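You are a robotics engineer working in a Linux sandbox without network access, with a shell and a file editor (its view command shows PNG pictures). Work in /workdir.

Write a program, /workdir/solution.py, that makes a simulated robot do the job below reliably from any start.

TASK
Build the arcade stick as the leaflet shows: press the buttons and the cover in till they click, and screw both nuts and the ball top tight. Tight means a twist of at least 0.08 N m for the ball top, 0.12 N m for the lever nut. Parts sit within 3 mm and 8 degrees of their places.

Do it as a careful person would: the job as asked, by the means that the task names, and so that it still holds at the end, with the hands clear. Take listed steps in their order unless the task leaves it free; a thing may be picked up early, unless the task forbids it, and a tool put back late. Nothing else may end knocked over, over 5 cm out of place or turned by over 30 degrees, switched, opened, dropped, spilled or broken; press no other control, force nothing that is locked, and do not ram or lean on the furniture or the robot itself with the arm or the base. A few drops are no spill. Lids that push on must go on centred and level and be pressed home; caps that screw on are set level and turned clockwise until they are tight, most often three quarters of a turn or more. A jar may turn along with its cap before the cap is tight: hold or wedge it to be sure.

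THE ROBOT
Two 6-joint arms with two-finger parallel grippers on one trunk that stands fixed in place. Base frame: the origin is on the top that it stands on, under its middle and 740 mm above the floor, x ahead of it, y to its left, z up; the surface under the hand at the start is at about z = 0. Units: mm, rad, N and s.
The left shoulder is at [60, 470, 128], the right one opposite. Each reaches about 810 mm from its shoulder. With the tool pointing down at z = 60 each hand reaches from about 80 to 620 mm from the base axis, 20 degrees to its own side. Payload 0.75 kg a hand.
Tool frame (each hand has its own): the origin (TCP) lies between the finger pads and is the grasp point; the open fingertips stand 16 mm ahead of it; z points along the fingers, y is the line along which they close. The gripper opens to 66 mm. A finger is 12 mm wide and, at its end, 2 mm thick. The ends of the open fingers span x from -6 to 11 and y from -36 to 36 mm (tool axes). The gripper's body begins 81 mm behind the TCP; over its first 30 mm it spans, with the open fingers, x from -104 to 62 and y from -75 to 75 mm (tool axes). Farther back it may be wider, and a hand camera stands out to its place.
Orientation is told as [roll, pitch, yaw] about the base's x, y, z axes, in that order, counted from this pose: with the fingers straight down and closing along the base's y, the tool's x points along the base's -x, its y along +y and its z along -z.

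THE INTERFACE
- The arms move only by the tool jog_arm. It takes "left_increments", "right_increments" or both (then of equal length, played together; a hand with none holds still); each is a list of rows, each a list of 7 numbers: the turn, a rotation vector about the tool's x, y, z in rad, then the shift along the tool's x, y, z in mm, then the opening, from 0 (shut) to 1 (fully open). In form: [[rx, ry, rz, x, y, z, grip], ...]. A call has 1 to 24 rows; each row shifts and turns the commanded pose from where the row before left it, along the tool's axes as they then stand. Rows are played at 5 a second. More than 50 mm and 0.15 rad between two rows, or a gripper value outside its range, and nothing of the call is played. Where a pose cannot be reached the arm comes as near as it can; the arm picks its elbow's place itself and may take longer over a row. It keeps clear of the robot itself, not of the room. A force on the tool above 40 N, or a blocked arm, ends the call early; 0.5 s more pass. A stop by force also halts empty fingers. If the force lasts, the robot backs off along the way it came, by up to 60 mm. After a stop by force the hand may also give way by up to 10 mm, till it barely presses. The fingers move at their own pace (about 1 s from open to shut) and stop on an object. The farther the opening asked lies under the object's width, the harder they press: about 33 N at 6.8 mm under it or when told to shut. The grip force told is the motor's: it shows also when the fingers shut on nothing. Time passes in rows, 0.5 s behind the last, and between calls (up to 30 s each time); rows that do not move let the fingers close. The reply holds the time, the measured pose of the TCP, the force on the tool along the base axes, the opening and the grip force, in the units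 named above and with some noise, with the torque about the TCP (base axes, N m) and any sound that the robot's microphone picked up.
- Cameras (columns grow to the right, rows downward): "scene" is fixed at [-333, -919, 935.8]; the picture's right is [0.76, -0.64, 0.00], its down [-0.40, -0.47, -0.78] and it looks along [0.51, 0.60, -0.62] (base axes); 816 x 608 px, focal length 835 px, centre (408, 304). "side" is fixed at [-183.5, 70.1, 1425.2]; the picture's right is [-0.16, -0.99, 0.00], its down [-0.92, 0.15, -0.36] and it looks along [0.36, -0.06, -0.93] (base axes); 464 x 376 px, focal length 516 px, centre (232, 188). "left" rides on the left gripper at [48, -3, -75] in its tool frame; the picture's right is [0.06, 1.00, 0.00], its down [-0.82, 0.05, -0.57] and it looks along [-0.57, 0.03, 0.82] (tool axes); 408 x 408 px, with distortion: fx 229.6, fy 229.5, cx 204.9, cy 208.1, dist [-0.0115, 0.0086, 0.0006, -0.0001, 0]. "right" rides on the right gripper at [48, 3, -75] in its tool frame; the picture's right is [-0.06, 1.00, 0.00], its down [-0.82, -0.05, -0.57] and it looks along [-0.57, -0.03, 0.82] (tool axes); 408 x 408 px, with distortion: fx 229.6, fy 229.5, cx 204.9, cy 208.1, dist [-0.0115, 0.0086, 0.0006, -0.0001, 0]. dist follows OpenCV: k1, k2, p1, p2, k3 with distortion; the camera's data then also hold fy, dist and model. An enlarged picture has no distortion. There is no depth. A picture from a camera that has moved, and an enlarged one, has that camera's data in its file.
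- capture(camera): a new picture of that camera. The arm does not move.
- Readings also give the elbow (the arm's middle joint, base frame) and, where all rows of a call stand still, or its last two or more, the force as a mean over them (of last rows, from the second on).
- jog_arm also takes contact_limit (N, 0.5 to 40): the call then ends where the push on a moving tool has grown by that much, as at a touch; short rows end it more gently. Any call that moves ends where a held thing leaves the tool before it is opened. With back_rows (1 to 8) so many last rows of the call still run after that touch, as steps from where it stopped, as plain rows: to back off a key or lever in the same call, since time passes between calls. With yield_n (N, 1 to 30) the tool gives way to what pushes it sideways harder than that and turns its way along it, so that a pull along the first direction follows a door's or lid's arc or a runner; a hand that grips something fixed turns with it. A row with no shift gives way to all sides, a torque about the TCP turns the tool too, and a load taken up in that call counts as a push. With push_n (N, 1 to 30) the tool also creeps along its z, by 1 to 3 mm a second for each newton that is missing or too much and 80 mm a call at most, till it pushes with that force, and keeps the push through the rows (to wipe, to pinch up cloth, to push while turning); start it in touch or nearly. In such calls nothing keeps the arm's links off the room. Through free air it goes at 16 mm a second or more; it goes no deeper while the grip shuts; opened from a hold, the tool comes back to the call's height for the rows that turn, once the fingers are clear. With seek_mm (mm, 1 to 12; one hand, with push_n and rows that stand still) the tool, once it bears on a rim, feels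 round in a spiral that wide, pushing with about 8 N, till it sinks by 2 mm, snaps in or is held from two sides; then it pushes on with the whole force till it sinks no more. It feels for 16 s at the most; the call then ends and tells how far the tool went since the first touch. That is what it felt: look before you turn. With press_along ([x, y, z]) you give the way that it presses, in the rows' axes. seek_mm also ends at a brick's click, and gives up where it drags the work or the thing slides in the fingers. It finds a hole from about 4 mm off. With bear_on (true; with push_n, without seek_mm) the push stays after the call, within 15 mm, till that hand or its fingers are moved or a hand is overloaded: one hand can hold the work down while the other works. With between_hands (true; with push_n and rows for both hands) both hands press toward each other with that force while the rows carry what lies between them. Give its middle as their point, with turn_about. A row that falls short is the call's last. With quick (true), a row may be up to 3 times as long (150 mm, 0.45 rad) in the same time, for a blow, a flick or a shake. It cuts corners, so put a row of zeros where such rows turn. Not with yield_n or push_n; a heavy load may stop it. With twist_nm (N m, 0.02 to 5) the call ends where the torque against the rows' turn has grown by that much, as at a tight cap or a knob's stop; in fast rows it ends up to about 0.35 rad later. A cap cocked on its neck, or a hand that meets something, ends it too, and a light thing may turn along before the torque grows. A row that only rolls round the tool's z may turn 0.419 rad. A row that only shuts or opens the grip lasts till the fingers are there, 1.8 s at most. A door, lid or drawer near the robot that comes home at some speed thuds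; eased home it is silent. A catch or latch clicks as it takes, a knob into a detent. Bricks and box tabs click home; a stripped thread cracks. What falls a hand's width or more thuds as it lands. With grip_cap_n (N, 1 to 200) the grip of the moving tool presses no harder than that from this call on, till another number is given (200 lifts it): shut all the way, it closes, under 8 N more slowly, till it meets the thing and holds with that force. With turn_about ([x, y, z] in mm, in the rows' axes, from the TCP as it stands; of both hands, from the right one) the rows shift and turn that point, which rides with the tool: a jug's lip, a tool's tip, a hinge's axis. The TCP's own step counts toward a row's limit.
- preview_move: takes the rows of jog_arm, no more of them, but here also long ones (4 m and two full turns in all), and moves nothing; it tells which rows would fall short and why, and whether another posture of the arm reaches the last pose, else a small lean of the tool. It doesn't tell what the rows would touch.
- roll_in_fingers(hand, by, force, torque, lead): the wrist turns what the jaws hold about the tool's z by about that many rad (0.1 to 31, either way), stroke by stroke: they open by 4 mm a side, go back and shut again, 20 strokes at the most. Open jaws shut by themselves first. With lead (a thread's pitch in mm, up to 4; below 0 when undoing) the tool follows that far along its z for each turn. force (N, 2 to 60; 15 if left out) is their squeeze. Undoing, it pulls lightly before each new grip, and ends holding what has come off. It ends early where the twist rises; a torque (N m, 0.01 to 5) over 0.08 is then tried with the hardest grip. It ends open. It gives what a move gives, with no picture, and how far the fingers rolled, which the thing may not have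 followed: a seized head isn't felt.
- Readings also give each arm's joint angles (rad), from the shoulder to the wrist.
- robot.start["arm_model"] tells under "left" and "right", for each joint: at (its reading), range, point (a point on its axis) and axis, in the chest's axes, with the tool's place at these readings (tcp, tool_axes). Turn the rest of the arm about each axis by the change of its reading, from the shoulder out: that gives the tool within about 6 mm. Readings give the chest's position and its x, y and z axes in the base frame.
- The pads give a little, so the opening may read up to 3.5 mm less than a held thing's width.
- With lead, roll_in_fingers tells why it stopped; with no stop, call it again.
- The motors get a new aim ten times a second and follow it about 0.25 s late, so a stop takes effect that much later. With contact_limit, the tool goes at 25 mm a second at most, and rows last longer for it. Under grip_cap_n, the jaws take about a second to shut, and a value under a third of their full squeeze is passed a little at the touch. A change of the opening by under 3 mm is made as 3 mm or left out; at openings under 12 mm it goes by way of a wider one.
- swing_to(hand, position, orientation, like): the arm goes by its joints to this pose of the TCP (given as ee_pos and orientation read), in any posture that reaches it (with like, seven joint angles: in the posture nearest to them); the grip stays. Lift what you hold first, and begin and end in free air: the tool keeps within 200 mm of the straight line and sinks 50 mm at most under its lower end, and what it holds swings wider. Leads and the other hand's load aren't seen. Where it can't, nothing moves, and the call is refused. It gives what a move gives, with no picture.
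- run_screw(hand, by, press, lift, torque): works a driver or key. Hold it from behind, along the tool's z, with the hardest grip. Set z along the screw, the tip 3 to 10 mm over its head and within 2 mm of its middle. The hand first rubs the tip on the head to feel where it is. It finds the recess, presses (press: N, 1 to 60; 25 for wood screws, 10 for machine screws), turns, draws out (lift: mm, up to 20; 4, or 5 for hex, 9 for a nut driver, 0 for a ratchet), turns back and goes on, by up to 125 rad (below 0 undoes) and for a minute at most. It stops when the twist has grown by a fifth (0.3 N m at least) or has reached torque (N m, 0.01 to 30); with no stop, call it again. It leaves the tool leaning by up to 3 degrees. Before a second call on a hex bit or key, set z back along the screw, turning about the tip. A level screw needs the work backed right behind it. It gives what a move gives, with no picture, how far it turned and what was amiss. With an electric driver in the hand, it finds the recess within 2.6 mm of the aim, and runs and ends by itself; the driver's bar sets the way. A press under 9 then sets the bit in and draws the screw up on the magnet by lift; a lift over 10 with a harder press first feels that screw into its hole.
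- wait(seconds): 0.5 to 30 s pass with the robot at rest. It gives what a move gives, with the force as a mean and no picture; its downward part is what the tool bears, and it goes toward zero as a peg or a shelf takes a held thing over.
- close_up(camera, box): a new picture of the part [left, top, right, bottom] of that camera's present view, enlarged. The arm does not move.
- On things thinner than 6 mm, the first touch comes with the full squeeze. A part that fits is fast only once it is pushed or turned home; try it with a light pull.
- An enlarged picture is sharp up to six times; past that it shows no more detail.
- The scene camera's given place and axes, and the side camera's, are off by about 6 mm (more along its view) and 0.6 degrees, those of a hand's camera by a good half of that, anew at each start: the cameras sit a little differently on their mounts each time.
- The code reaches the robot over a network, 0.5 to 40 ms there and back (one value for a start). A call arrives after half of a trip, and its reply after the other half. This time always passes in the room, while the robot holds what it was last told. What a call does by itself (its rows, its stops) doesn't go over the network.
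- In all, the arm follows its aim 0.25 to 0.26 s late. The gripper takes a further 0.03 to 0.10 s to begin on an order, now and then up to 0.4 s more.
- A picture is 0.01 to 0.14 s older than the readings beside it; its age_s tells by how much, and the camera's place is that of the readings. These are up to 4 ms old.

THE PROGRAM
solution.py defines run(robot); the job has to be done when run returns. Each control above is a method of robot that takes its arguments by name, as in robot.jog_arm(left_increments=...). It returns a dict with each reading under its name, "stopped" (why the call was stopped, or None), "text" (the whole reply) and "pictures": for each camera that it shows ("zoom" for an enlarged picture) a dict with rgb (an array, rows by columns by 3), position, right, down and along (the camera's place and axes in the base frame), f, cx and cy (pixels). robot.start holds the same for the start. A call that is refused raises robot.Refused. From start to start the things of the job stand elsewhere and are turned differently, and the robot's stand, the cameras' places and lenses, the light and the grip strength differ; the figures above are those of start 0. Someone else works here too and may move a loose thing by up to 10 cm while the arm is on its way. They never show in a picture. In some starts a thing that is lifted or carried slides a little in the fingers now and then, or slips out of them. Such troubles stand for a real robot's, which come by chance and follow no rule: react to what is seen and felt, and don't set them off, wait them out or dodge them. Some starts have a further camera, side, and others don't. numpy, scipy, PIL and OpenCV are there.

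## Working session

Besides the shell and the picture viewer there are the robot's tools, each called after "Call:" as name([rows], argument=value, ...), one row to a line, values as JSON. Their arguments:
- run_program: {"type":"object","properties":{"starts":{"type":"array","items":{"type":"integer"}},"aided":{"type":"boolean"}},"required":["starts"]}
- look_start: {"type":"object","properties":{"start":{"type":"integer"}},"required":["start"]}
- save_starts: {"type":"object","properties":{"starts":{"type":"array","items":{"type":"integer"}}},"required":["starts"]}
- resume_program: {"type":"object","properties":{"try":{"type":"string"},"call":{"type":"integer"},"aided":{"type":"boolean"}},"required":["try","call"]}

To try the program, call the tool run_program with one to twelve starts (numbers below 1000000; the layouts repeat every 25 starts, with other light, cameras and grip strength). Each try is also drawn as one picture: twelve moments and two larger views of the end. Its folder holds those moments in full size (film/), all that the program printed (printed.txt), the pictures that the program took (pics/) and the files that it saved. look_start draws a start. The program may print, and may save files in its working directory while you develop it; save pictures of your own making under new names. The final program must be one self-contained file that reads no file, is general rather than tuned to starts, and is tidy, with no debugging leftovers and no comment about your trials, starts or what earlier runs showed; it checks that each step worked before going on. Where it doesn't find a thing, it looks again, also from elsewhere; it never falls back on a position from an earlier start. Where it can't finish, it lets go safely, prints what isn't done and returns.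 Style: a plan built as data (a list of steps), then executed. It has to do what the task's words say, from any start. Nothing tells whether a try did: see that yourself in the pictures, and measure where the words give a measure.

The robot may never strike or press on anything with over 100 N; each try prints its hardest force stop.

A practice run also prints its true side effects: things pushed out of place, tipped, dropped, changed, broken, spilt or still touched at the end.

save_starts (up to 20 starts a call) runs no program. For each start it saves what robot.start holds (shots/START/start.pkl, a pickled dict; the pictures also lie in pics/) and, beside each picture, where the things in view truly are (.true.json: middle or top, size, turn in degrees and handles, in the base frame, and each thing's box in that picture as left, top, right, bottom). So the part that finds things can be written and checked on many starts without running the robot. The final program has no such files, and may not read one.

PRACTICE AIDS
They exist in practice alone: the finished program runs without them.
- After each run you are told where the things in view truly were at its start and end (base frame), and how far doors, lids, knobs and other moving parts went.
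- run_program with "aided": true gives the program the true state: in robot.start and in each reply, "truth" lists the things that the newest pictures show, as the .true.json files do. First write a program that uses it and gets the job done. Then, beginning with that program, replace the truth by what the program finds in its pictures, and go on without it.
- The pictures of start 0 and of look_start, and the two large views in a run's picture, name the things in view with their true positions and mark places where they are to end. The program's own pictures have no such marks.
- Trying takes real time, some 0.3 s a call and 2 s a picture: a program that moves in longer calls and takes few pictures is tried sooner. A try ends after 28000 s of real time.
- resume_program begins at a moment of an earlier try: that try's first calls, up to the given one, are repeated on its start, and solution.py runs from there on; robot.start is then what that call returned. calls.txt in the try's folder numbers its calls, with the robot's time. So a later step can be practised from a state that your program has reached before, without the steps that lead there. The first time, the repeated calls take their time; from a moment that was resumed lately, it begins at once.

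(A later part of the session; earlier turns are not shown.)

```bash
cd /workdir; cat src/f_bench.py; cat src/g_skills.py
```

```text
# ---------------------------------------------------------------- getting about

WIDE_SEARCH, CLOSE_SEARCH = (8, 6, 6, 4, 4, 3, 2, 1.5, 1.2), (8, 6, 6, 4, 4, 3, 2.4, 2, 2)
# Looks of the left hand, mirrored for the right: aim (x, y), yaw and pitch in degrees, distance.
CALIBRATION_LOOKS = [((0, 30), 0, 0, 290), ((-10, -20), 45, 0, 220), ((20, 80), 0, 0, 170),
                     ((-20, 40), -50, 28, 310), ((0, 50), -95, 32, 320), ((10, 50), -130, 20, 260),
                     ((-10, -10), -140, 0, 230), ((20, -30), -70, 0, 190), ((-20, 60), -90, -8, 200)]
SURVEY_LOOKS = [((300, 70), -90, 0, 390), ((80, 270), -170, 20, 390), ((300, 240), -90, 0, 390),
                ((550, 340), 0, 8, 390), ((330, 410), 90, 0, 390), ((280, 430), 145, 0, 390)]
SURVEY_BOXES = [None, [0, 0, 208, 208], [200, 0, 408, 208], [104, 60, 304, 260]]


def sight_pose(target, yaw, pitch, distance, angle=10 * DEG):
    """The tool's pose that shows a target at a distance, this far off the fingers' direction."""
    sight = np.array([48 - distance * np.sin(angle), 0, distance * np.cos(angle) - 75])
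    return tool_pose(target, yaw, pitch) @ shift(*-sight)


def square(place, reach):
    return np.r_[np.maximum(place[:2] - reach, BENCH_AREA[:2]), np.minimum(place[:2] + reach, BENCH_AREA[2:])]


class Rig:
    """Both hands in the room: calibration, free moves and the survey."""

    def __init__(self, robot):
        self.hands = [Hand(robot, side) for side in ("left", "right")]
        self.busy = self.hands[0]
        self.room = Room()

    def other(self, hand):
        return self.hands[hand is self.hands[0]]

    def obstacles(self, hand, apart_from=None):
        """What a hand has to keep off; the other arm is parked unless it holds something."""
        other = self.other(hand)
        return self.room.obstacles(apart_from) + (other.bodies(other.joints) if other.held else [])

    def gap(self, hand, postures, width, load=None, apart_from=None):
        return clearance(self.obstacles(hand, apart_from), *hand.skin(postures, width, load))

    def ways(self, hand, goal):
        """Paths to a posture, the plainest first."""
        def over(joints, height):
            here = hand.pose_at(joints)
            return joints if here[2, 3] >= height else hand.reach(raised(here, height - here[2, 3]), joints)

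        ends = hand.joints, goal
        yield [goal]
        for height in (120, 150, 190):
            yield [over(joints, height) for joints in ends] + [goal]
        inward = shift(*70 * unit((hand.chain.shoulder - hand.pose[:3, 3]) * (1, 1, 0)))
        yield [hand.reach(inward @ hand.pose, hand.joints), goal]
        for x, y, height in ((330, 330, 170), (300, 230, 200), (380, 400, 230)):
            hubs = [hand.reach(pose(hand.pose_at(joints)[:3, :3], (x, hand.sign * y, height)), joints) for joints in ends]
            yield [over(ends[0], 120)] + hubs + [over(goal, 120), goal]

    def travel(self, hand, goal):
        """Moves a hand to a posture, round whatever stands in the way."""
        if goal is None:
            raise Trouble(f"the {hand.side} hand cannot reach there")
        with suppress(Trouble):
            hand.anchor()
        enough = min(15.0, self.gap(hand, [hand.joints, goal], hand.width, hand.held) - 1)
        best = (-np.inf, None)
        for stops in self.ways(hand, goal):
            path = [hand.joints]
            for stop in stops:
                if stop is not None and np.abs(stop - path[-1]).max() > 1e-4:
                    path += hand.route(stop, path[-1])
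            halves = [(a + b) / 2 for a, b in zip(path, path[1:])]
            best = max(best, (self.gap(hand, path + halves, hand.width, hand.held), path), key=lambda entry: entry[0])
            if best[0] >= enough:
                break
        if best[0] < min(enough, 0.0):
            raise Trouble(f"the {hand.side} hand finds no free way")
        hand.go(best[1][1:] or [goal])
        if length(hand.miss(hand.pose_at(goal))) > 20:
            hand.anchored = False
            raise Trouble(f"the {hand.side} hand did not get where it was sent")

    def park(self, hand):
        aside = tool_pose((330, hand.sign * 400, 240), 0)
        if length(hand.miss(aside)) > 30:
            self.travel(hand, hand.reach(aside))

    def take_turn(self, hand):
        self.park(self.other(hand))
        self.busy = hand

    def sight_case(self, view, reach, turns):
        trials = search_case(view, inverse(view.pose) @ self.room.case, reach, np.arange(-turns, turns + 1, 2.5) * DEG)
        fits = [fit_case(view, trial, (30, 30, 30, 0.1, 0.1, 0.1), WIDE_SEARCH, self.room.fitted) for trial in trials[:3]]
        best = max(fits, key=lambda fit: fit.matched)
        return best if best.share > 0.5 and best.matched > 150 else None

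    def search_for_case(self, hand):
        """Finds the case anew from high above."""
        self.take_turn(hand)
        for yaw in (0, -45, 45):
            aim = self.room.case[:3, 3] + (0, hand.sign * 30, 0)
            self.travel(hand, hand.reach_near(sight_pose(aim, hand.sign * yaw * DEG, 0, 290)))
            view = hand.look()
            fit = self.sight_case(view, 120, 35)
            if fit:
                self.room.place_case(view.pose @ fit.seen)
                return
        raise Trouble("the case is not to be found")

    def calibrate(self):
        room, sightings = self.room, []
        fingers = {hand: hand.find_fingers(hand.look()) for hand in self.hands}
        for hand in self.hands:
            self.take_turn(hand)
            for (x, y), yaw, pitch, distance in CALIBRATION_LOOKS:
                aim = room.case[:3, 3] + (x, hand.sign * y, 0)
                self.travel(hand, hand.reach_near(sight_pose(aim, hand.sign * yaw * DEG, pitch * DEG, distance)))
                view = hand.look()
                if fingers[hand].share < 0.9:
                    fingers[hand] = max(fingers[hand], hand.find_fingers(view), key=lambda fit: fit.matched)
                known = sum(seen_by is hand for seen_by, _, _ in sightings)
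                fit = self.sight_case(view, *((30, 5) if known else (110, 20)))
                if fit:
                    sightings.append((hand, view.joints, fit))
                    if len(sightings) == 1:
                        room.place_case(view.pose @ fit.seen)
                    if known in (0, 3):
                        room.case = calibrate(self.hands, fingers, sightings, room.case)
            if sum(seen_by is hand for seen_by, _, _ in sightings) < 4:
                raise Trouble(f"the {hand.side} camera does not find the case")
        room.case = calibrate(self.hands, fingers, sightings, room.case)

    def overview(self, aside=0):
        """Pictures of the whole bench; the looks are turned aside by so many degrees."""
        views = []
        for hand in self.hands[::-1]:
            self.take_turn(hand)
            hand.jaws = 1.0
            for (x, y), yaw, pitch, distance in SURVEY_LOOKS:
                aim = np.array([x, hand.sign * y, 0])
                self.travel(hand, hand.reach_near(sight_pose(aim, hand.sign * (yaw + aside) * DEG, pitch * DEG, distance)))
                views += [hand.look(box) for box in SURVEY_BOXES]
        return views

    def survey(self):
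        views = self.overview()
        self.room.map_furniture(views)
        for view in views:
            self.room.add(view, detect(view, KINDS, square(view.pose[:3, 3], 400)))


# ---------------------------------------------------------------- finding loose parts

class Finder(Rig):
    """Finds parts that have been moved or have fallen."""

    def missing(self, kind):
        """How many parts of a kind are not accounted for."""
        things = self.room.loose + self.room.fitted + [hand.held for hand in self.hands if hand.held]
        return kind.count - sum(thing.kind is kind for thing in things)

    def nearest(self, place):
        hand = min(self.hands, key=lambda hand: length(place - hand.chain.shoulder))
        self.take_turn(hand)
        hand.jaws = 1.0
        return hand

    def viewpoints(self, hand, place):
        """Up to three postures that show a place closely, from directions as far apart as may be."""
        options = []
        for distance, pitches in ((220, (0, 25)), (280, (0, 20, 40))):
            for yaw, pitch in product(range(-160, 161, 20), pitches) if len(options) < 10 else ():
                joints = hand.reach(sight_pose(place, hand.chain.bearing(place) + yaw * DEG, pitch * DEG, distance, 27 * DEG))
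                if joints is not None and length((hand.pose_at(joints)[:3, 3] - hand.chain.shoulder)[:2]) > 210:
                    eye = (hand.pose_at(joints) @ hand.mount)[:3, 3]
                    if eye[0] > -60 and self.room.in_sight(eye, place) and self.gap(hand, [joints], FULL_OPENING) > 12:
                        options.append((unit(eye - place), joints))
        best = max(combinations(options, min(3, max(len(options), 2))), default=(),
                   key=lambda some: min(length(a[0] - b[0]) for a, b in combinations(some, 2)))
        return sorted((joints for _, joints in best), key=lambda joints: abs(joints[5] - hand.joints[5]))

    def examine(self, kind, place):
        """Looks closely for a part of a kind that lies anyhow near a place; tells whether it is there."""
        room, hand, views = self.room, self.nearest(place), []
        for joints in self.viewpoints(hand, place):
            self.travel(hand, joints)
            views.append(hand.look_at(place, 1.5 * kind.form.extent + 22))
        there = [thing for thing in room.loose if thing.shades(place)]
        room.loose = [thing for thing in room.loose if thing not in there]
        forms = (LARGE, BALL.form) if kind in (RED, BALL) else (kind.form,)
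        fits = [(*locate(views, form, place, room.obstacles()), form) for form in forms if views]
        _, score, found, form = max(fits, key=lambda fit: fit[1], default=(0, 0, None, None))
        note("examined", kind.name, place, score, *(() if found is None else (found[:3, 3], tilt_of(found) / DEG, room.depth_of(form, found))), True)
        if score < 0.54 or room.depth_of(form, found) > 8:
            room.loose += [thing for thing in there if thing.kind is not kind]
            return False
        thing = Thing(room.kind_at(views, form, found), found, sharpness=2.0, standing=False,
                      sure=form is not BALL.form, examined=True)
        if (form is BALL.form or tilt_of(found) < 3.5 * DEG) and abs(thing.place[2] - room.floor(thing.place)) < 5:
            thing.pose, thing.standing = level(*thing.place[:2], room.floor(thing.place), yaw_of(found)), True
        return room.enter(thing) and thing.kind is kind

    def follow_up(self, views, kind, near, tried):
        """Examines the places where pictures show what may be a part of a kind; tells whether one was there."""
        room = self.room
        known = room.parts(kind)
        for view in views:
            room.add(view, detect(view, KINDS, square(near, 170 if len(views) == 1 else 900)))
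        new = [thing for thing in room.parts(kind) if not any(other.shades(thing.middle) for other in known)]
        room.loose = [thing for thing in room.loose if thing not in new]
        leads = [thing.middle for thing in new] + room.leads(views, kind)
        note("leads", len(new), np.round(leads[:6]).tolist())
        untried = (place for place in leads if all(length(place - other) > 15 for other in tried))
        for place in islice(untried, len(new) + 2 + len(views) // 3):
            tried.append(place)
            if self.examine(kind, place):
                return True
        return False

    def look_round(self, place, kind):
        """Looks at the surroundings of a place from several sides, till one more part of a kind shows."""
        tried = []
        for side, radius in ((0, 160), (120, 300), (-120, 300)):
            hand = self.nearest(place)
            yaw = hand.chain.bearing(place) + side * DEG
            self.travel(hand, hand.reach_near(sight_pose(place, yaw, 0, 320, 16 * DEG)))
            if self.follow_up([hand.look_at(place, radius)], kind, place, tried):
                return
        self.examine(kind, place + UP * kind.form.middle[2])

    def search(self, kind):
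        """Looks all over the bench for a kind of which the map holds no part."""
        for thing in self.room.surplus():
            if not self.room.parts(kind):
                self.examine(kind, thing.middle)
        for aside in (35, -35):
            if not self.room.parts(kind):
                self.follow_up(self.overview(aside), kind, self.room.case[:3, 3], [])
        if not self.room.parts(kind):
            raise Defeat(f"no {kind.name} is to be seen")


# ---------------------------------------------------------------- picking parts up and putting them down

STANDOFF = 70.0
AHEAD_BOX, HELD_BOX = [84, 10, 324, 250], [84, 28, 324, 268]
# Pitch and sway of the fingers on a part, the least first.
LEANS = np.array([(0, 0), (12, 0), (-12, 0), (0, 8), (0, -8), (22, 0), (-22, 0), (14, 8), (14, -8), (-14, 8), (-14, -8),
                  (32, 0), (-30, 0), (0, 15), (0, -15), (40, 0), (-40, 0)]) * DEG
LEAN_COST = np.array([1, 2.2]) / (4 * DEG)


@dataclass
class Grasp:
    hand: Hand
    thing: Thing
    grip: Grip
    on_part: np.ndarray     # the tool's pose in the part's frame
    opening: float = 0.0
    cost: float = np.inf
    postures: tuple = ()    # at the standoff and at the part

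    @property
    def tool(self):
        return self.thing.pose @ self.on_part


def shortfall(gap):
    return np.inf if gap < 0.5 else 12 / gap + max(0.0, 6 - gap)


def cheapest(entries):
    return min(entries, key=lambda entry: entry[0], default=(np.inf, None))


def lean_of(tool):
    return np.pi - tilt_of(tool)


def loose_sigma(form, lean):
    lean = 1e-4 if form is BALL.form else lean
    return 4, 4, 4, lean, lean, 3 * DEG if form.symmetry else 1e-4


def holds_on(form, pitch, sway):
    """Grips and poses of the tool on a part, from its top and from its other sides."""
    for grip, side in [(form.grip, 0)] + [(form.rescue, side * DEG) for side in (90, -90, 180)]:
        if not sway or (form.symmetry and abs(np.sin(sway)) * grip.width < 7.2):
            yield from ((grip, grip.tool(yaw, pitch, sway, side)) for yaw in grip.yaws)


def fingers_clear(form, on_part, width):
    return distance_to(form.solids, carry(on_part, gripper_skin(width)[:, :3])).min() > 0.8


class Handler(Finder):
    """Takes loose parts and sets them down."""

    def __init__(self, robot):
        super().__init__(robot)
        self.failed = []    # poses of the tool in which it got no hold

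    def grasp(self, hand, thing, grip, on_part):
        """A way to take a part where it is, with what speaks against it."""
        grasp, floor = Grasp(hand, thing, grip, on_part), self.room.floor(thing.middle)
        for lift in (0, 1.5, 3):
            grasp.on_part = inverse(thing.pose) @ raised(thing.pose @ on_part, lift)
< truncated lines 310-351 >
            tools = [raised(placed, height) @ inverse(in_hand) for height in heights]
            tools += [raised(placed @ level(0, 0, 0, -t * roll), heights[0]) @ inverse(in_hand)
                      for t in np.linspace(0, 1, int(roll / 0.4) + 1)[1:]]
            postures = [hand.reach(tools[0])]
            while postures[-1] is not None and len(postures) < len(tools):
                postures.append(hand.reach(tools[len(postures)], postures[-1]))
            if postures[-1] is not None and max(abs(joints[5]) for joints in postures) < 2.85:
                cost = shortfall(clearance(self.room.obstacles(), *hand.skin(postures, width + 6)) + 2)
                cost += 1.5 * (1 - tools[0][:3, 0] @ inward)
                cost += 0.2 * (abs(postures[0][5]) + abs(postures[0][5] - hand.joints[5]))
                found.append((cost, placed))
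        return cheapest(found)

    def measure(self, hand, view, thing):
        """Renews the pose of a part that a hand is about to take; tells whether the picture bears it out."""
        form, prior = thing.kind.form, inverse(view.pose) @ thing.pose
        covers = () if thing.standing and not thing.examined else in_frame(view.pose, self.obstacles(hand, thing))
        lean, span, doubt = (0.4 * DEG, 3, (5, 5, 1.2)) if thing.standing else (2 * DEG, 7, (3, 3, 3))
        fit = search_form(view, form, prior, loose_sigma(form, lean), (span, span), covers)
        note("  raw", twist_of(inverse(prior) @ fit.seen) / [1, 1, 1, DEG, DEG, DEG], fit.matched, fit.tried)
        seen = view.pose @ weigh(form, fit.seen, prior, doubt)
        thing.pose = level(*seen[:3, 3], yaw_of(seen)) if thing.standing else seen
        return edge_score(view, showing_edges(view, form, fit.seen, covers), fit.seen) > 0.4

    def sight_again(self, view, thing):
        """Renews the map round a standing part from a close look; tells whether the part is still there."""
        room, area = self.room, square(thing.place, 60 + thing.kind.form.radius)
        room.trays = [tray.fitted([view]) for tray in room.trays]
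        room.loose.remove(thing)
        others = [kind for kind in KINDS if kind is not thing.kind]
        room.add(view, detect(view, [thing.kind], area, 0.5) + detect(view, others, area))
        for found in room.parts(thing.kind):
            if length(found.place - thing.place) < 14:
                period, yaw = thing.kind.form.symmetry, yaw_of(thing.pose)
                thing.pose = level(*found.place, yaw + (period and wrap(yaw_of(found.pose) - yaw, period)))
                room.loose[room.loose.index(found)] = thing
                return True
        return False

    def pick(self, grasp):
        hand, thing = grasp.hand, grasp.thing
        hand.jaws = 1.0
        self.travel(hand, grasp.postures[0])
        view = hand.look(AHEAD_BOX)
        if not thing.examined and not self.sight_again(view, thing):
            raise Trouble(f"the {thing.kind.name} is no longer where it was")
        if self.grasp(hand, thing, grasp.grip, grasp.on_part).cost > grasp.cost + 6:
            raise Trouble(f"something is in the way of the {thing.kind.name}")
        self.measure(hand, view, thing)
        self.room.loose.remove(thing)
        self.close_in(grasp)
        self.feel(hand, (0.8, 3.0, 0.8) if thing.standing else (2.0, 3.0, 2.0))
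        hand.rise(45)

    def close_in(self, grasp):
        """Goes from the standoff to a part, measuring it once more on the way, and shuts the fingers on it."""
        hand, thing = grasp.hand, grasp.thing
        hand.jaws = grasp.opening / FULL_OPENING
        hand.go(hand.line(grasp.tool @ shift(0, 0, -26), 14))
        if not self.measure(hand, hand.look(AHEAD_BOX), thing):
            raise Trouble(f"the {thing.kind.name} has moved")
        self.failed.append(grasp.tool)
        hand.settle(grasp.tool, 1.4, 7.0, (1, 1, 0.8))
        if length(hand.miss(grasp.tool)) > 3.5:
            raise Trouble(f"the fingers do not get round the {thing.kind.name}")
        hand.set_opening(0, grip_cap_n=200)
        note("width", hand.width, hand.miss(grasp.tool), hand.reading("force"))
        if not hand.holds(grasp.grip):
            raise Trouble(f"the {thing.kind.name} is not squarely between the fingers")
        hand.held = Thing(thing.kind, grasp.grip.squared(inverse(hand.pose) @ thing.pose), grip=grasp.grip, sure=thing.sure)
        self.failed.pop()

    def feel(self, hand, doubt):
        """Measures how the part sits in the fingers; gives the angle by which it has turned there.

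        doubt is how far it may have shifted, along the tool's axes.
        """
        def search(angles, pitch):
            starts = [prior @ held.pads @ twist((0, 0, 0, 0, angle * DEG, 0)) @ inverse(held.pads) for angle in angles]
            return best_fit(search_form(view, form, start, held.play(pitch), (0, 10)) for start in starts)

        held, view = hand.held, hand.look(HELD_BOX)
        form, prior = held.kind.form, inverse(hand.mount) @ held.pose
        fit = search([0], 0.1 * DEG)
        stages = ((0, 8, -8, 17, -17), 1.0, 1.03 if form.large else 1.15), (np.r_[26:90:9, -26:-90:-9], 0.62, 1.25)
        for angles, enough, gain in stages:
            if form is not BALL.form and fit.share < enough:
                tipped = search(angles, 4 * DEG)
                note("  tipped ", twist_of(inverse(prior) @ tipped.seen) / [1, 1, 1, DEG, DEG, DEG], tipped.matched, tipped.tried)
                fit = tipped if tipped.share > gain * fit.share else fit
        note("  in hand", twist_of(inverse(prior) @ fit.seen) / [1, 1, 1, DEG, DEG, DEG], fit.matched, fit.tried, "w", hand.width)
        turned = turn_of(inverse(prior) @ fit.seen)
        prior = swung(prior, turned, held.pads[:3, 3])
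        slid = abs(np.cross(unit(prior[:3, 3]), fit.seen[:3, 3])[0])
        held.pose = hand.mount @ weigh(form, fit.seen, prior, np.add(doubt, (slid, 0, 1.5 * slid)), inverse(hand.mount))
        note("held", held.place)
        return length(turned)

    def let_go(self, hand, distance):
        """Opens the fingers a little and draws them back."""
        opening = hand.held.grip.width + 7 if hand.held else max(hand.width + 8, 30)
        hand.held = None
        hand.set_opening(opening)
        hand.go(hand.line(hand.pose @ shift(0, 0, -distance), 9))

    def free_spots(self, radius, near):
        """Flat, empty places on the bench, those nearest to a place first; the left tray, with its peg, has none."""
        circle = np.vstack([spots(2 * radius * k / 4, 0) for k in range(1, 5)] + [ring(2 * radius, 0).rim(0, 6)[:, :3]])
        grid = np.array([(x, y, 0.0) for x in range(100, 601, 20) for y in range(-520, 521, 20)])
        for spot in grid[np.argsort(length(grid - near))]:
            spot = spot + UP * self.room.floor(spot)
            if (spot[1] < 0 or spot[2] == 0) and clearance(self.room.obstacles(), circle + spot + UP * 1.0, 0.0) > 2:
                yield level(*spot)

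    def resting_place(self, hand, taker, in_hand, radius):
        """A pose in which a hand can set its part down, and the taker, or else that hand itself, can take it from above."""
        near = np.array([330.0, 60 * (hand.sign + taker.sign) + 100 * (hand is taker) * hand.sign, 0])
        for spot in islice(self.free_spots(radius + 22, near), 200 if hand is taker else 60):
            cost, placed = self.placing(hand, hand.held.grip.width, in_hand, spot, np.arange(0, 360, 30) * DEG, (0, 40))
            if cost < 10 and any(grasp.cost < 6 for grasp in self.grasps(taker, Thing(hand.held.kind, placed))):
                return placed
        if hand is taker:
            raise Trouble(f"there is no room to set the {hand.held.kind.name} down")
        return self.resting_place(hand, hand, in_hand, radius)

    def put_down(self, hand, taker):
        """Sets the held part down for a hand to take; if not held from its top, it is laid down as it comes, and examined."""
        held = hand.held
        form, upright = held.kind.form, held.sure and held.from_top
        lying = np.eye(4) if upright else pose(DOWN, (0, 0, 0)) @ inverse(held.pads)
        lying = raised(lying, -carry(lying, form.skin)[:, 2].min() * (not upright))
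        in_hand = held.pose @ inverse(lying)
        placed = self.resting_place(hand, taker, in_hand, form.radius if upright else form.extent)
        self.travel(hand, hand.reach(raised(placed, 40) @ inverse(in_hand)))
        self.feel(hand, (0.5, 0.5, 0.5))
        hand.follow(hand.line(raised(placed @ lying, -2) @ inverse(held.pose), 7))
        thing = Thing(held.kind, hand.pose @ held.pose)
        self.let_go(hand, 45)
        if upright:
            self.room.loose.append(Thing(held.kind, level(*thing.place[:2], placed[2, 3], yaw_of(placed)), sharpness=1.0))
        elif not self.examine(held.kind, thing.middle):
            raise Trouble(f"the {held.kind.name} has not stayed where it was put")


# ---------------------------------------------------------------- turning parts over between the hands

MEETING_PLACES = [(290, 0, 220), (230, 0, 250), (260, 90, 240), (260, -90, 240)]
# How the other hand is turned to look at a held ball: round the fingers that hold it, and away from them.
BALL_LOOKS = np.array([(180, 120), (0, 115), (180, 62)]) * DEG


class Juggler(Handler):
    """Turns a part the right way up by passing it from hand to hand."""

    def meet(self, giver, relative):
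        """Postures of both arms in mid-air from which the other tool gets to this pose in the giver's frame; or None."""
        taker, found = self.other(giver), []
        angle = tilt_of(relative)
        normal = unit(np.cross(UP, relative[:3, 2]) + (0, 1e-3, 0))
        own = pose(np.c_[UP, normal, np.cross(UP, normal)], giver.held.middle)
        for place, heading, share in product(MEETING_PLACES, np.arange(0, 360, 30) * DEG, (0.35, 0.5, 0.65, 0.8)):
            way = turn(UP * heading) @ (1, 0, 0)
            pointing, across = np.sin(share * angle) * way - np.cos(share * angle) * UP, np.cross(UP, way)
            tool = pose(np.c_[pointing, across, np.cross(pointing, across)], place) @ inverse(own)
            mine = giver.reach_tilted(tool) if way[1] * giver.sign < 0.1 else None
            others = None if mine is None else taker.reach_tilted(tool @ relative)
            before = None if others is None else taker.reach(tool @ relative @ shift(0, 0, -STANDOFF), others)
            if before is not None:
                strain = sum(abs(joints[3]) + 1 / joints[4] + 0.3 * abs(joints[5]) for joints in (mine, others))
                found.append((strain + 2 * (1 - share) * angle, tool, mine, before))
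        for _, tool, mine, before in sorted(found, key=lambda entry: entry[0]):
            after = giver.reach(tool @ shift(0, 0, -STANDOFF), mine)
            if after is not None and clearance(giver.bodies(mine), *taker.skin([before], FULL_OPENING)) > 15:
                skins = giver.skin([mine, after], FULL_OPENING), taker.skin([before], FULL_OPENING)
                if all(clearance(self.room.obstacles(), points, margins + 45) > 0 for points, margins in skins):
                    return mine, before
        return None

    def takes(self, taker, held):
        """Ways to take a part out of the other hand, from nearer its top; the best first."""
        found, fingers = [], [(inverse(held.pose), gripper_solids(held.grip.width - 2))]
        for pitch in np.array([0, 22, -22, 40, -40]) * DEG:
            for grip, on_part in holds_on(held.kind.form, pitch, 0.0):
                opening = min(grip.width + 12, FULL_OPENING)
                if lean_of(on_part) < lean_of(held.pose) + 25 * DEG and fingers_clear(held.kind.form, on_part, opening):
                    skin = gripper_skin(opening)
                    gap = min(clearance(fingers, carry(on_part @ shift(0, 0, -back), skin[:, :3]), skin[:, 3])
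                              for back in (0, 8, 20))
                    cost = shortfall(gap - 1) + 4 * lean_of(on_part) + 4 * max(0.0, tilt_of(held.pose @ on_part) - 100 * DEG)
                    found.append(Grasp(taker, held, grip, on_part, opening, cost + 10 * (grip is not held.kind.form.grip)))
        return sorted((grasp for grasp in found if grasp.cost < np.inf), key=lambda grasp: grasp.cost)

    def present(self, giver, posture):
        """Holds the part out; gives it as a thing in the room."""
        self.park(self.other(giver))
        self.travel(giver, posture)
        giver.relax()
        return Thing(giver.held.kind, giver.pose @ giver.held.pose, standing=False, sure=giver.held.sure)

    def hand_over(self, giver):
        taker = self.other(giver)
        for grasp in self.takes(taker, giver.held)[:12]:
            postures = self.meet(giver, grasp.tool)
            if postures:
                break
        else:
            return self.put_down(giver, giver)
        note("hand over", giver.side, grasp.cost, lean_of(grasp.on_part) / DEG, tilt_of(grasp.tool) / DEG, *postures)
        grasp.thing = self.present(giver, postures[0])
        taker.jaws = 1.0
        try:
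            self.travel(taker, taker.joints_for(grasp.tool @ shift(0, 0, -STANDOFF), postures[1]))
            self.measure(taker, taker.look(AHEAD_BOX), grasp.thing)
            self.close_in(grasp)
            self.busy = taker
        finally:
            self.let_go(self.other(self.busy), STANDOFF)
            self.park(self.other(self.busy))
        self.feel(taker, (2.0, 3.0, 2.0))

    def hole_seen(self, holder, hand):
        """Looks at the held ball with a hand's camera; where its hole shows, the ball's pose is set by it."""
        held = holder.held
        thing = Thing(BALL, holder.pose @ held.pose, standing=False)
        view = hand.look_at(thing.middle, 28)
        hole = find_hole(view, inverse(view.pose) @ thing.pose) if hand is holder or self.measure(hand, view, thing) else None
        if hole is not None:
            held.pose, held.sure = swung(held.pose, turn_between(-UP, hole), BALL.form.middle), True
        return hole is not None

    def orient_ball(self, holder):
        """Finds out which way the hole of the held ball points.  Where it shows nowhere, it is under a finger."""
        held, other = holder.held, self.other(holder)
        if self.hole_seen(holder, holder) or held.sure:
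            return
        for spin, slant in BALL_LOOKS:
            look = level(*held.middle, spin) @ twist((0, 0, 0, 0, -slant, 0)) @ shift(32, 0, -5)
            postures = None if held.sure else self.meet(holder, look)
            if postures:
                self.present(holder, postures[0])
                other.jaws = 1.0
                try:
                    self.travel(other, postures[1])
                    self.hole_seen(holder, other)
                finally:
                    self.park(other)
        if not held.sure:
            held.pose = swung(held.pose, turn_between(UP, held.pose[1, :3]), BALL.form.middle)
```

```bash
cd /workdir; cat src/d_hand.py
```

```text
# ---------------------------------------------------------------- arms

LIVE_JOINTS = [0, 1, 3, 4, 5, 6]
JOINT_MARGINS = np.array([0.06, 0.06, 0.25, 0.06, 0.06, 0.06])
JOINT_STIFFNESS = 1000 * np.array([43, 265, 227, 10, 37, 10])
ELBOW_ROOM = 500.0
SHORT_MOVE = 0.012
ROLL_STEP = 0.41
FULL_OPENING = 66.0
FOCAL, PICTURE_SIZE = 230.0, 408
FINGER = np.array([[13.3, 13.54, -10], [8.4, 1.52, TIP], [8.4, 0, TIP], [-1.5, -0.11, 15.8], [-12.7, 3.0, -15]])
FINGER_SHADOW = np.array([[20.4, 40, -42], [13.4, 13.6, -10], [8.4, 1.6, TIP], [8.4, 0, TIP], [-1.6, -0.1, TIP],
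                          [-27.6, 7, -57], [-16.6, 40, -57]])
CAMERA_TURN = turn((0, -35.08 * DEG, 0)) @ turn((0, 0, 90 * DEG))
CAMERA_MOUNTS = {side: pose(turn((0, 0, k * 3.43 * DEG)) @ CAMERA_TURN, (47.9, k * 2.85, z))
                 for side, k, z in (("left", -1, -75.1), ("right", 1, -73.6))}


def finger(outline, width, side):
    return (outline + (0, width / 2, 0)) * (1, side, 1)


def eased(rows):
    """Shares of a move, row by row, that start and end it gently."""
    speeds = np.convolve(np.ones(max(int(rows + 1), 3)), (1, 2, 1))
    return np.cumsum(speeds) / speeds.sum()


def rows_through(poses, jaws):
    return [[*np.roll(twist_of(inverse(a) @ b), 3).tolist(), jaws] for a, b in zip(poses, poses[1:])]


def roll(angle, opening):
    """Rows that roll the tool clockwise."""
    count = max(1, int(np.ceil(abs(angle) / ROLL_STEP - 0.01)))
    return [[0, 0, float(angle) / count, 0, 0, 0, opening / FULL_OPENING]] * count


def box_skin(box, step):
    low, high = ((box.x + k * box.wide / 2, box.y + k * box.deep / 2, z) for k, z in ((-1, box.low), (1, box.high)))
    grid = np.stack(np.meshgrid(*[np.linspace(a, b, int((b - a) / step) + 2) for a, b in zip(low, high)]), -1).reshape(-1, 3)
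    return grid[((grid == low) | (grid == high)).any(1)]


GRIPPER_BODY = [Prism(62, 152, -102, -73, x=-3), Prism(42, 44, -97, -73, x=41), Prism(78, 54, -137, -95, x=-73),
                Prism(70, 60, -220, -137, x=-5)]
BODY_SKIN = np.vstack([box_skin(box, 22) for box in GRIPPER_BODY])
FINGER_CUTS = (TIP, 12, 8, 3, -3, -10, -20, -32, -45, -58, -72)


def finger_cut(z):
    """A finger's least and greatest x at a height, and how far its two faces stand from the pad's end."""
    return (np.interp(z, (-50, -15, TIP), (-26, -12.7, -1.5)), np.interp(z, (-50, -10, TIP), (27, 13.3, 8.4)),
            0.1 * (TIP - z), np.interp(z, (-45, -10, TIP), (29, 13.5, 1.5)))


@lru_cache(64)
def gripper_skin(width):
    """Points on the gripper, in the tool's frame, with the room that each is to keep."""
    rows = []
    for z in FINGER_CUTS:
        back, front, inner, outer = finger_cut(z)
        rows += [(x, k * (width / 2 + y), z, 0.04 * (TIP - z)) for k in (-1, 1) for y in (inner, outer)
                 for x in np.linspace(back, front, 5)]
    return np.vstack([rows, np.c_[BODY_SKIN, np.full(len(BODY_SKIN), 7.0)]])


def gripper_solids(width):
    solids = list(GRIPPER_BODY)
    for high, low in zip(FINGER_CUTS, FINGER_CUTS[1:]):
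        back, front, inner, outer = finger_cut((high + low) / 2)
        solids += [Prism(front - back, outer - inner, low, high, 0, (back + front) / 2, k * (width + inner + outer) / 2)
                   for k in (-1, 1)]
    return solids


class Chain:
    """The kinematics of an arm as its motors read it."""

    def __init__(self, model, chest):
        self.at = np.array(model["at"])[LIVE_JOINTS]
        self.limits = np.array(model["range"])[LIVE_JOINTS]
        self.points = carry(chest, model["point"])[LIVE_JOINTS]
        self.axes = unit(np.array(model["axis"])[LIVE_JOINTS] @ chest[:3, :3].T)
        self.tool = chest @ from_axes(model["tool_axes"], model["tcp"])
        self.shoulder = self.points[1]

    def frames(self, joints):
        """The tool's pose, and a point on the axis of each joint with that axis."""
        rotation, origin = np.eye(3), np.zeros(3)
        points, axes = [], []
        for point, axis, angle in zip(self.points, self.axes, joints - self.at):
            points.append(rotation @ point + origin)
            axes.append(rotation @ axis)
            rotation = rotation @ turn(axis * angle)
            origin = points[-1] - rotation @ point
        return pose(rotation, origin) @ self.tool, np.array(points), np.array(axes)

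    def forward(self, joints):
        return self.frames(joints)[0]

    def jacobian(self, joints):
        tool, points, axes = self.frames(joints)
        return tool, np.vstack([np.cross(axes, tool[:3, 3] - points).T, axes.T])

    def bearing(self, position):
        return np.arctan2(*(position - self.shoulder)[1::-1])

    def solve(self, goal, seed=None):
        """The joint angles for a pose, or None where the arm does not reach it."""
        if seed is None:
            seed = self.at.copy()
            seed[0] += self.axes[0, 2] * wrap(self.bearing(goal[:3, 3]) - self.bearing(self.tool[:3, 3]))
            tool, _, axes = self.frames(seed)
            seed[5] = wrap(seed[5] + axes[5, 2] * wrap(yaw_of(goal) - yaw_of(tool)))
        joints = np.array(seed, float)
        scale = np.array([1, 1, 1, 200, 200, 200.0])
        for _ in range(30):
            tool, slope = self.jacobian(joints)
            miss = scale * np.r_[goal[:3, 3] - tool[:3, 3], turn_of(goal[:3, :3] @ tool[:3, :3].T)]
            if length(miss) < 0.003:
                return joints
            slope = slope * scale[:, None]
            step = np.linalg.solve(slope.T @ slope + np.eye(6), slope.T @ miss)
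            joints += step * min(1, 0.4 / np.abs(step).max())
        return None

    def load(self, joints):
        """How heavily the arm's weight bears on the shoulder."""
        _, points, axes = self.frames(joints)
        outward = np.cross(axes[1], UP)
        return (0.75 * (points[2] - points[1]) + 1.35 * (points[4] - points[1])) @ outward / 300


class Hand:
    """An arm with its gripper and camera.  Poses are true ones, as far as the calibration tells."""

    ERROR_SPREAD = np.r_[np.array([1, 1, 1.5, 3, 3, 3]) * DEG, 2, 2, 2, 0.3 * DEG, 0.3 * DEG, 0.01 * DEG,
                         4, 4, 6, np.full(3, 0.4 * DEG), 0.1 * DEG]

    def __init__(self, robot, side):
        start = robot.start
        self.robot, self.side, self.sign = robot, side, 1 if side == "left" else -1
        self.chain = Chain(start["arm_model"][side], from_axes(start["chest axes"], start["chest position"]))
        self.snaps = 0
        self.read(start)
        self.told_mount = CAMERA_MOUNTS[side]
        self.errors = np.zeros(len(self.ERROR_SPREAD))
        self.command, self.anchored = self.chain.forward(self.joints), False
        self.jaws = 1.0
        self.way = np.zeros(6, int)
        self.learnt = np.zeros((5, 6))
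        self.held = None

    # what the readings mean

    def read(self, reply):
        self.reply = reply
        told = pose(Rotation.from_euler("xyz", self.reading("orientation")).as_matrix() @ DOWN, self.reading("ee_pos"))
        rough = np.array(self.reading("joint angles"))[LIVE_JOINTS]
        fine = self.chain.solve(told, rough)
        self.joints = rough if fine is None else fine
        self.width = self.reading("width")
        self.snaps += any(line.startswith("heard") and "snap" in line for line in reply.get("text", "").splitlines())
        return reply

    def reading(self, name):
        return self.reply[f"{self.side}_{name}"]

    def call(self, control, **arguments):
        try:
            return getattr(self.robot, control)(**arguments)
        except self.robot.Refused as reason:
            raise Trouble(f"{control} was refused: {reason}") from None

    def holds(self, grip):
        return -4.5 < self.width - grip.width < 0.5 and self.jaws == 0

    def empty(self):
        return self.width < 3 or self.jaws > 0

    def bears(self):
        """Whether the tool bears down on something."""
        return self.reading("force")[2] > 10

    def bias(self, joints):
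        return self.errors[:6] + np.eye(6)[1] * self.errors[18] * self.chain.load(joints)

    @property
    def base(self):
        foot = shift(*self.chain.shoulder)
        return foot @ twist(self.errors[6:12]) @ inverse(foot)

    @property
    def mount(self):
        return self.told_mount @ twist(self.errors[12:18])

    def pose_at(self, joints):
        return self.base @ self.chain.forward(joints + self.bias(joints))

    @property
    def pose(self):
        return self.pose_at(self.joints)

    def joints_for(self, goal, seed=None):
        true = self.chain.solve(inverse(self.base) @ goal, None if seed is None else seed + self.errors[:6])
        return None if true is None else true - self.bias(true)

    def allows(self, joints):
        """Whether a posture keeps off the joints' stops, the wrist bent, and the elbow off the room beside the bench."""
        low, high = self.chain.limits.T
        return bool((joints > low + JOINT_MARGINS).all() and (joints < high - 0.06).all() and joints[4] > 0.35
                    and abs(self.chain.frames(joints)[1][2, 1]) < ELBOW_ROOM)

    def reach(self, goal, seed=None):
        joints = self.joints_for(goal, seed)
        return joints if joints is not None and self.allows(joints) else None

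    def reach_tilted(self, goal):
        """A posture for a pose that is far from pointing down."""
        swing, joints = turn_between(goal[:3, 2], -UP), None
        for share in np.linspace(1, 0, 2 + int(2 * length(swing))):
            joints = self.reach(pose(turn(share * swing) @ goal[:3, :3], goal[:3, 3]), joints)
            if joints is None:
                break
        return joints

    def permits(self, postures):
        """Whether the robot's guard against itself lets the arm go through these postures, with a little to spare."""
        place = self.chain.forward(postures[-1])[:3, 3]
        inward = min((self.chain.shoulder - place)[:2], -place[:2], key=length)
        if length(inward) > 270:
            return True
        way = self.route(postures[0])
        poses = [self.chain.forward(joints) for joints in way[::len(way) // 16 + 1]]
        poses += [shift(*5 * unit(inward), 0) @ self.chain.forward(joints) for joints in postures]
        text = self.call("preview_move", **{self.side + "_increments": rows_through([self.command] + poses, 1.0)})["text"]
        return all(int(row) <= len(poses) - len(postures) for row in re.findall(r"\d+", text.split("(")[0]))

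    def reach_near(self, goal):
        """A posture for a pose that may give way toward the middle of the arm's range."""
        outward = (goal[:3, 3] - self.chain.shoulder) * (1, 1, 0)
        way = unit(outward) * np.sign(400 - length(outward))
        for distance in range(0, 200, 15):
            joints = self.reach(shift(*way * distance) @ goal)
            if joints is not None:
                return joints
        return None

    def skin(self, postures, width, load=None):
        """Points on the arm, its gripper and its load in these postures, with the room that each is to keep."""
        on_tool = gripper_skin(width)
        if load is not None:
            points = carry(load.pose, load.kind.form.skin)
            on_tool = np.vstack([on_tool, np.c_[points, np.zeros(len(points))]])
        rows = []
        for joints in postures:
            tool, points, _ = self.chain.frames(joints + self.bias(joints))
            forearm = np.linspace(points[4], points[2], 8)
            rows += [np.c_[carry(self.base @ tool, on_tool[:, :3]), on_tool[:, 3]], np.c_[forearm, np.full(8, 45.0)]]
        rows = np.vstack(rows)
        return rows[:, :3], rows[:, 3]

    def bodies(self, joints):
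        """The gripper and the forearm in a posture, as obstacles for the other hand."""
        _, points, _ = self.chain.frames(joints)
        forearm = pose(turn(turn_between(UP, points[2] - points[4])), points[4])
        return [(self.pose_at(joints), gripper_solids(self.width)), (forearm, [cylinder(90, -30, 320)])]

    # seeing

    def look_at(self, place, radius):
        """An enlarged picture of what lies within a radius of a place."""
        point = carry(inverse(self.pose @ self.mount), place)
        half = int(np.clip(radius * FOCAL * length(point) / point[2] ** 2, 34, PICTURE_SIZE / 2))
        middle = FOCAL * point[:2] / point[2] + PICTURE_SIZE / 2
        left, top = np.clip(middle - half, 0, PICTURE_SIZE - 2 * half).astype(int).tolist()
        return self.look([left, top, left + 2 * half, top + 2 * half])

    def look(self, box=None):
        if box is None:
            return self.view_of(self.call("capture", camera=self.side)["pictures"][self.side])
        return self.view_of(self.call("close_up", camera=self.side, box=box)["pictures"]["zoom"])

    def view_of(self, picture):
        view = View(picture)
        joints = self.chain.solve(view.told @ inverse(self.told_mount), self.joints)
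        view.joints = self.joints = self.joints if joints is None else joints
        view.pose = self.pose @ self.mount
        margin = (1.0 if self.errors.any() else 7.0) * view.focal[0] / 100
        for side in (-1, 1):
            view.cover(carry(inverse(self.mount), finger(FINGER_SHADOW, self.width, side)), margin)
        view.free[:2] = view.free[-2:] = view.free[:, :2] = view.free[:, -2:] = 0
        return view

    def find_fingers(self, view):
        """Fits the outline of the open fingers, which tells how the camera sits on the gripper."""
        rows = []
        for side in (-1, 1):
            corners = finger(FINGER, self.width, side)[::side]
            rows += [stroke(a, b, 0.7) for a, b in zip(corners, corners[1:])]
        rows = with_contrast(np.vstack(rows), LIGHTER)
        bare = copy(view)
        bare.free = np.ones_like(view.free)
        prior, sigma = inverse(self.told_mount), (6, 6, 6, 0.5 * DEG, 0.5 * DEG, 0.5 * DEG)
        fits = [fit_edges(bare, lambda seen: rows[bare.shows(carry(seen, rows[:, :3]))], prior, sigma,
                          (12, 8, 5, 3, 2, 1.5), shift(*offset) @ prior)
                for offset in product((-5, 0, 5), (-5, 0, 5), (-12, -4, 4, 12))]
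        return max(fits, key=lambda fit: fit.matched)

    # moving

    def lag(self, joints, way):
        """How far each joint stays from its command; way is +-2 after a long move, +-1 after a short one, else 0."""
        load = self.chain.load(joints)
        sag = np.array([0, 5 + 8 * load, 5, 0, 1.5, 0])
        friction = np.array([2.7, 7.5 + 4.8 * abs(load), 9, 3.5, 4.5, 4.3])
        learnt = np.where(way, self.learnt[way, range(6)], self.learnt[[-2, 2]].mean(0))
        return (sag - np.sign(way) * friction) / 1000 + learnt

    def anchor(self):
        """Gives the arm a command that is known, which a sum of many rows is not, without moving it; only in free air."""
        self.way = np.zeros(6, int)
        command = self.chain.forward(self.joints - self.lag(self.joints, self.way))
        self.read(self.call("swing_to", hand=self.side, position=command[:3, 3].tolist(), like=self.reading("joint angles"),
                            orientation=Rotation.from_matrix(command[:3, :3] @ DOWN).as_euler("xyz").tolist()))
        self.command, self.anchored = command, True

    def jog(self, rows, **options):
        """Plays rows; tells whether a rise of the twist ended them."""
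        stopped = self.read(self.call("jog_arm", **{self.side + "_increments": rows}, **options))["stopped"]
        for row in rows:
            self.command, self.jaws = self.command @ pose(turn(row[:3]), row[3:6]), float(row[6])
        if stopped or "out of reach" in self.reply["text"]:
            self.command, self.anchored = self.chain.forward(self.joints), False
        if self.held and self.empty():
            raise Trouble(f"the {self.held.kind.name} has slipped out")
        if stopped and "torque grew" not in stopped:
            raise Trouble(stopped)
        return bool(stopped)

    def send(self, commands):
        """Plays commanded joint angles, a row each."""
        poses = [self.command]
        for joints in commands:
            start = poses[-1]
            step = twist_of(inverse(start) @ self.chain.forward(joints))
            count = int(max(length(step[:3]) / 48, length(step[3:]) / 0.145)) + 1
            poses += [start @ twist(step * k / count) for k in range(1, count + 1)]
        rows = rows_through(poses, self.jaws)
        for first in range(0, len(rows), 24):
            self.jog(rows[first:first + 24])

    def follow(self, path):
        """Leads the joints through a path of readings, making up for their sag and friction."""
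        path = np.array([self.joints] + list(path))
        commands, size = [], 1 + (np.ptp(path, axis=0) > SHORT_MOVE)
        for k, joints in enumerate(path):
            change = path[min(k + 2, len(path) - 1)] - path[max(k - 2, 0)]
            self.way = np.where(np.abs(change) > 0.0007, np.where(change > 0, size, -size), self.way if k else 0)
            commands.append(joints - self.lag(joints, self.way))
        self.send(commands)

    def route(self, goal, start=None, pace=35.0):
        """Joint angles on the way to goal joint angles, along an arc round the shoulder."""
        start = self.joints if start is None else start
        ends = np.array([self.chain.forward(joints)[:3, 3] for joints in (start, goal)])
        bearings = np.unwrap([self.chain.bearing(end) for end in ends])
        radii = length((ends - self.chain.shoulder)[:, :2])
        size = max(length(ends[1] - ends[0]) / pace, np.abs(goal - start).max() / 0.11)
        path = []
        for t in eased(size)[:-1]:
            seed = start + t * (goal - start)
            bearing, radius, z = (a + t * (b - a) for a, b in (bearings, radii, ends[:, 2]))
            x, y = self.chain.shoulder[:2] + radius * np.array([np.cos(bearing), np.sin(bearing)])
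            joints = self.chain.solve(pose(self.chain.forward(seed)[:3, :3], (x, y, z)), seed)
            path.append(seed if joints is None else joints)
        return path + [goal]

    def line(self, goal, pace, start=None):
        """Joint angles on the straight way to a pose."""
        path = [self.joints if start is None else start]
        here = self.pose_at(path[0])
        step = twist_of(inverse(here) @ goal)
        for t in eased(max(length(step[:3]) / pace, length(step[3:]) / 0.1)):
            path.append(self.joints_for(here @ twist(step * t), path[-1]))
            if path[-1] is None:
                raise Trouble(f"the {self.side} hand cannot reach there")
        return path[1:]

    def go(self, path):
        """Follows a path through free air, and corrects the lag of the joints by how far they miss its end."""
        self.follow(path)
        if not self.anchored and not self.bears():
            self.anchor()
            self.follow(self.route(path[-1]))
        elif not self.bears():
            self.learnt[self.way, range(6)] += 0.3 * np.clip(self.joints - path[-1], -0.008, 0.008)
            note("lag", self.side, self.way, 1000 * (self.joints - path[-1]), 0 * self.joints, 1000 * self.learnt[self.way, range(6)])

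    def rise(self, height, pace=14.0):
        self.follow(self.line(raised(self.pose, height), pace))

    def miss(self, goal):
        return self.pose[:3, 3] - goal[:3, 3]

    def settle(self, goal, tolerance, pace=12.0, weights=(1, 1, 0.4)):
        """Goes straight to a pose and makes up for what the joints' friction leaves."""
        for slack in np.linspace(1, 1.8, 7):
            self.go(self.line(goal, pace))
            if length(self.miss(goal) * weights) < slack * tolerance or self.bears():
                break

    def push(self, start, end):
        """Bears straight down on what the tool touches, with a force that grows from start to end."""
        joints = self.joints
        per_newton = -self.chain.jacobian(joints)[1][2] / JOINT_STIFFNESS
        self.way = np.where(per_newton > 0, 2, -2) * (np.abs(per_newton) > 1e-4)
        hold = joints - self.lag(joints, self.way)
        self.send([hold + force * per_newton for force in np.linspace(start, end, 4)])

    def strokes(self, stroke, place):
        """Takes hold at a place and turns clockwise, in as many strokes as go into a call.

        Gives the angle turned, or None where the twist rose.
        """
        opening = self.jaws * FULL_OPENING
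        nudge = np.clip(0.6 * carry(inverse(self.pose), place), -2, 2)
        forth = roll(0, 0) + roll(stroke, 0)
        again = roll(0, opening) + roll(-stroke, opening) + forth
        count = (23 - len(forth)) // len(again)
        if self.jog([[0, 0, 0, *nudge.tolist(), self.jaws]] + forth + again * count, twist_nm=0.08):
            self.relax()
            return None
        return (count + 1) * stroke

    def wind_back(self, wrist, opening):
        """Lets go, and rolls back to an angle of the wrist."""
        self.jog(roll(0, opening) + roll(self.joints[5] - wrist, opening))

    def tighten(self, goal):
        """Takes hold and turns on in small steps; tells whether the twist reached a goal."""
        self.set_opening(0)
        step = 0.04
        for _ in range(24):
            self.jog(roll(step / 2, 0) * 2)
            lacking = goal - self.reading("wrist_torque")[2]
            note("twist", goal - lacking, self.width, self.pose[:3, 3], self.reading("force"))
            if lacking < 0:
                return True
            step = np.clip(0.4 * lacking, 0.02, 0.1)
        return False

    def relax(self):
        """Takes the make-up for friction out of the command, so that the arm does not creep on."""
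        self.way = np.zeros(6, int)
        self.send([self.joints - self.lag(self.joints, self.way)])

    def set_opening(self, width, **options):
        self.jaws = float(np.clip(width / FULL_OPENING, 0, 1))
        self.jog([[0, 0, 0, 0, 0, 0, self.jaws]], **options)


def calibrate(hands, fingers, sightings, case):
    """Finds the arms' errors and the case's pose that best explain the sightings of both."""
    finger_roots = [fingers[hand].certainty(0.1, 0.1 * DEG, 1.0) for hand in hands]
    case_roots = [fit.certainty(0.35, 0.1 * DEG, 1.5) for _, _, fit in sightings]
    size = len(Hand.ERROR_SPREAD)

    def apply(values):
        for k, hand in enumerate(hands):
            hand.errors = values[3 + k * size:3 + (k + 1) * size] * Hand.ERROR_SPREAD
        return case @ level(10 * values[0], 10 * values[1], 0, 3 * DEG * values[2])

    def misses(values):
        placed = apply(values)
        rows = [values[:3] / 5, values[3:]]
        rows += [scale @ twist_of(inverse(fingers[hand].seen) @ inverse(hand.mount))
                 for hand, scale in zip(hands, finger_roots)]
        for (hand, joints, fit), scale in zip(sightings, case_roots):
            miss = scale @ twist_of(inverse(hand.pose_at(joints) @ hand.mount @ fit.seen) @ placed)
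            rows.append(miss / (1 + miss @ miss / 100) ** 0.25)
        return np.concatenate(rows)

    first = np.concatenate([np.zeros(3)] + [hand.errors / Hand.ERROR_SPREAD for hand in hands])
    return apply(least_squares(misses, first, method="lm", xtol=1e-4, ftol=1e-4).x)
```

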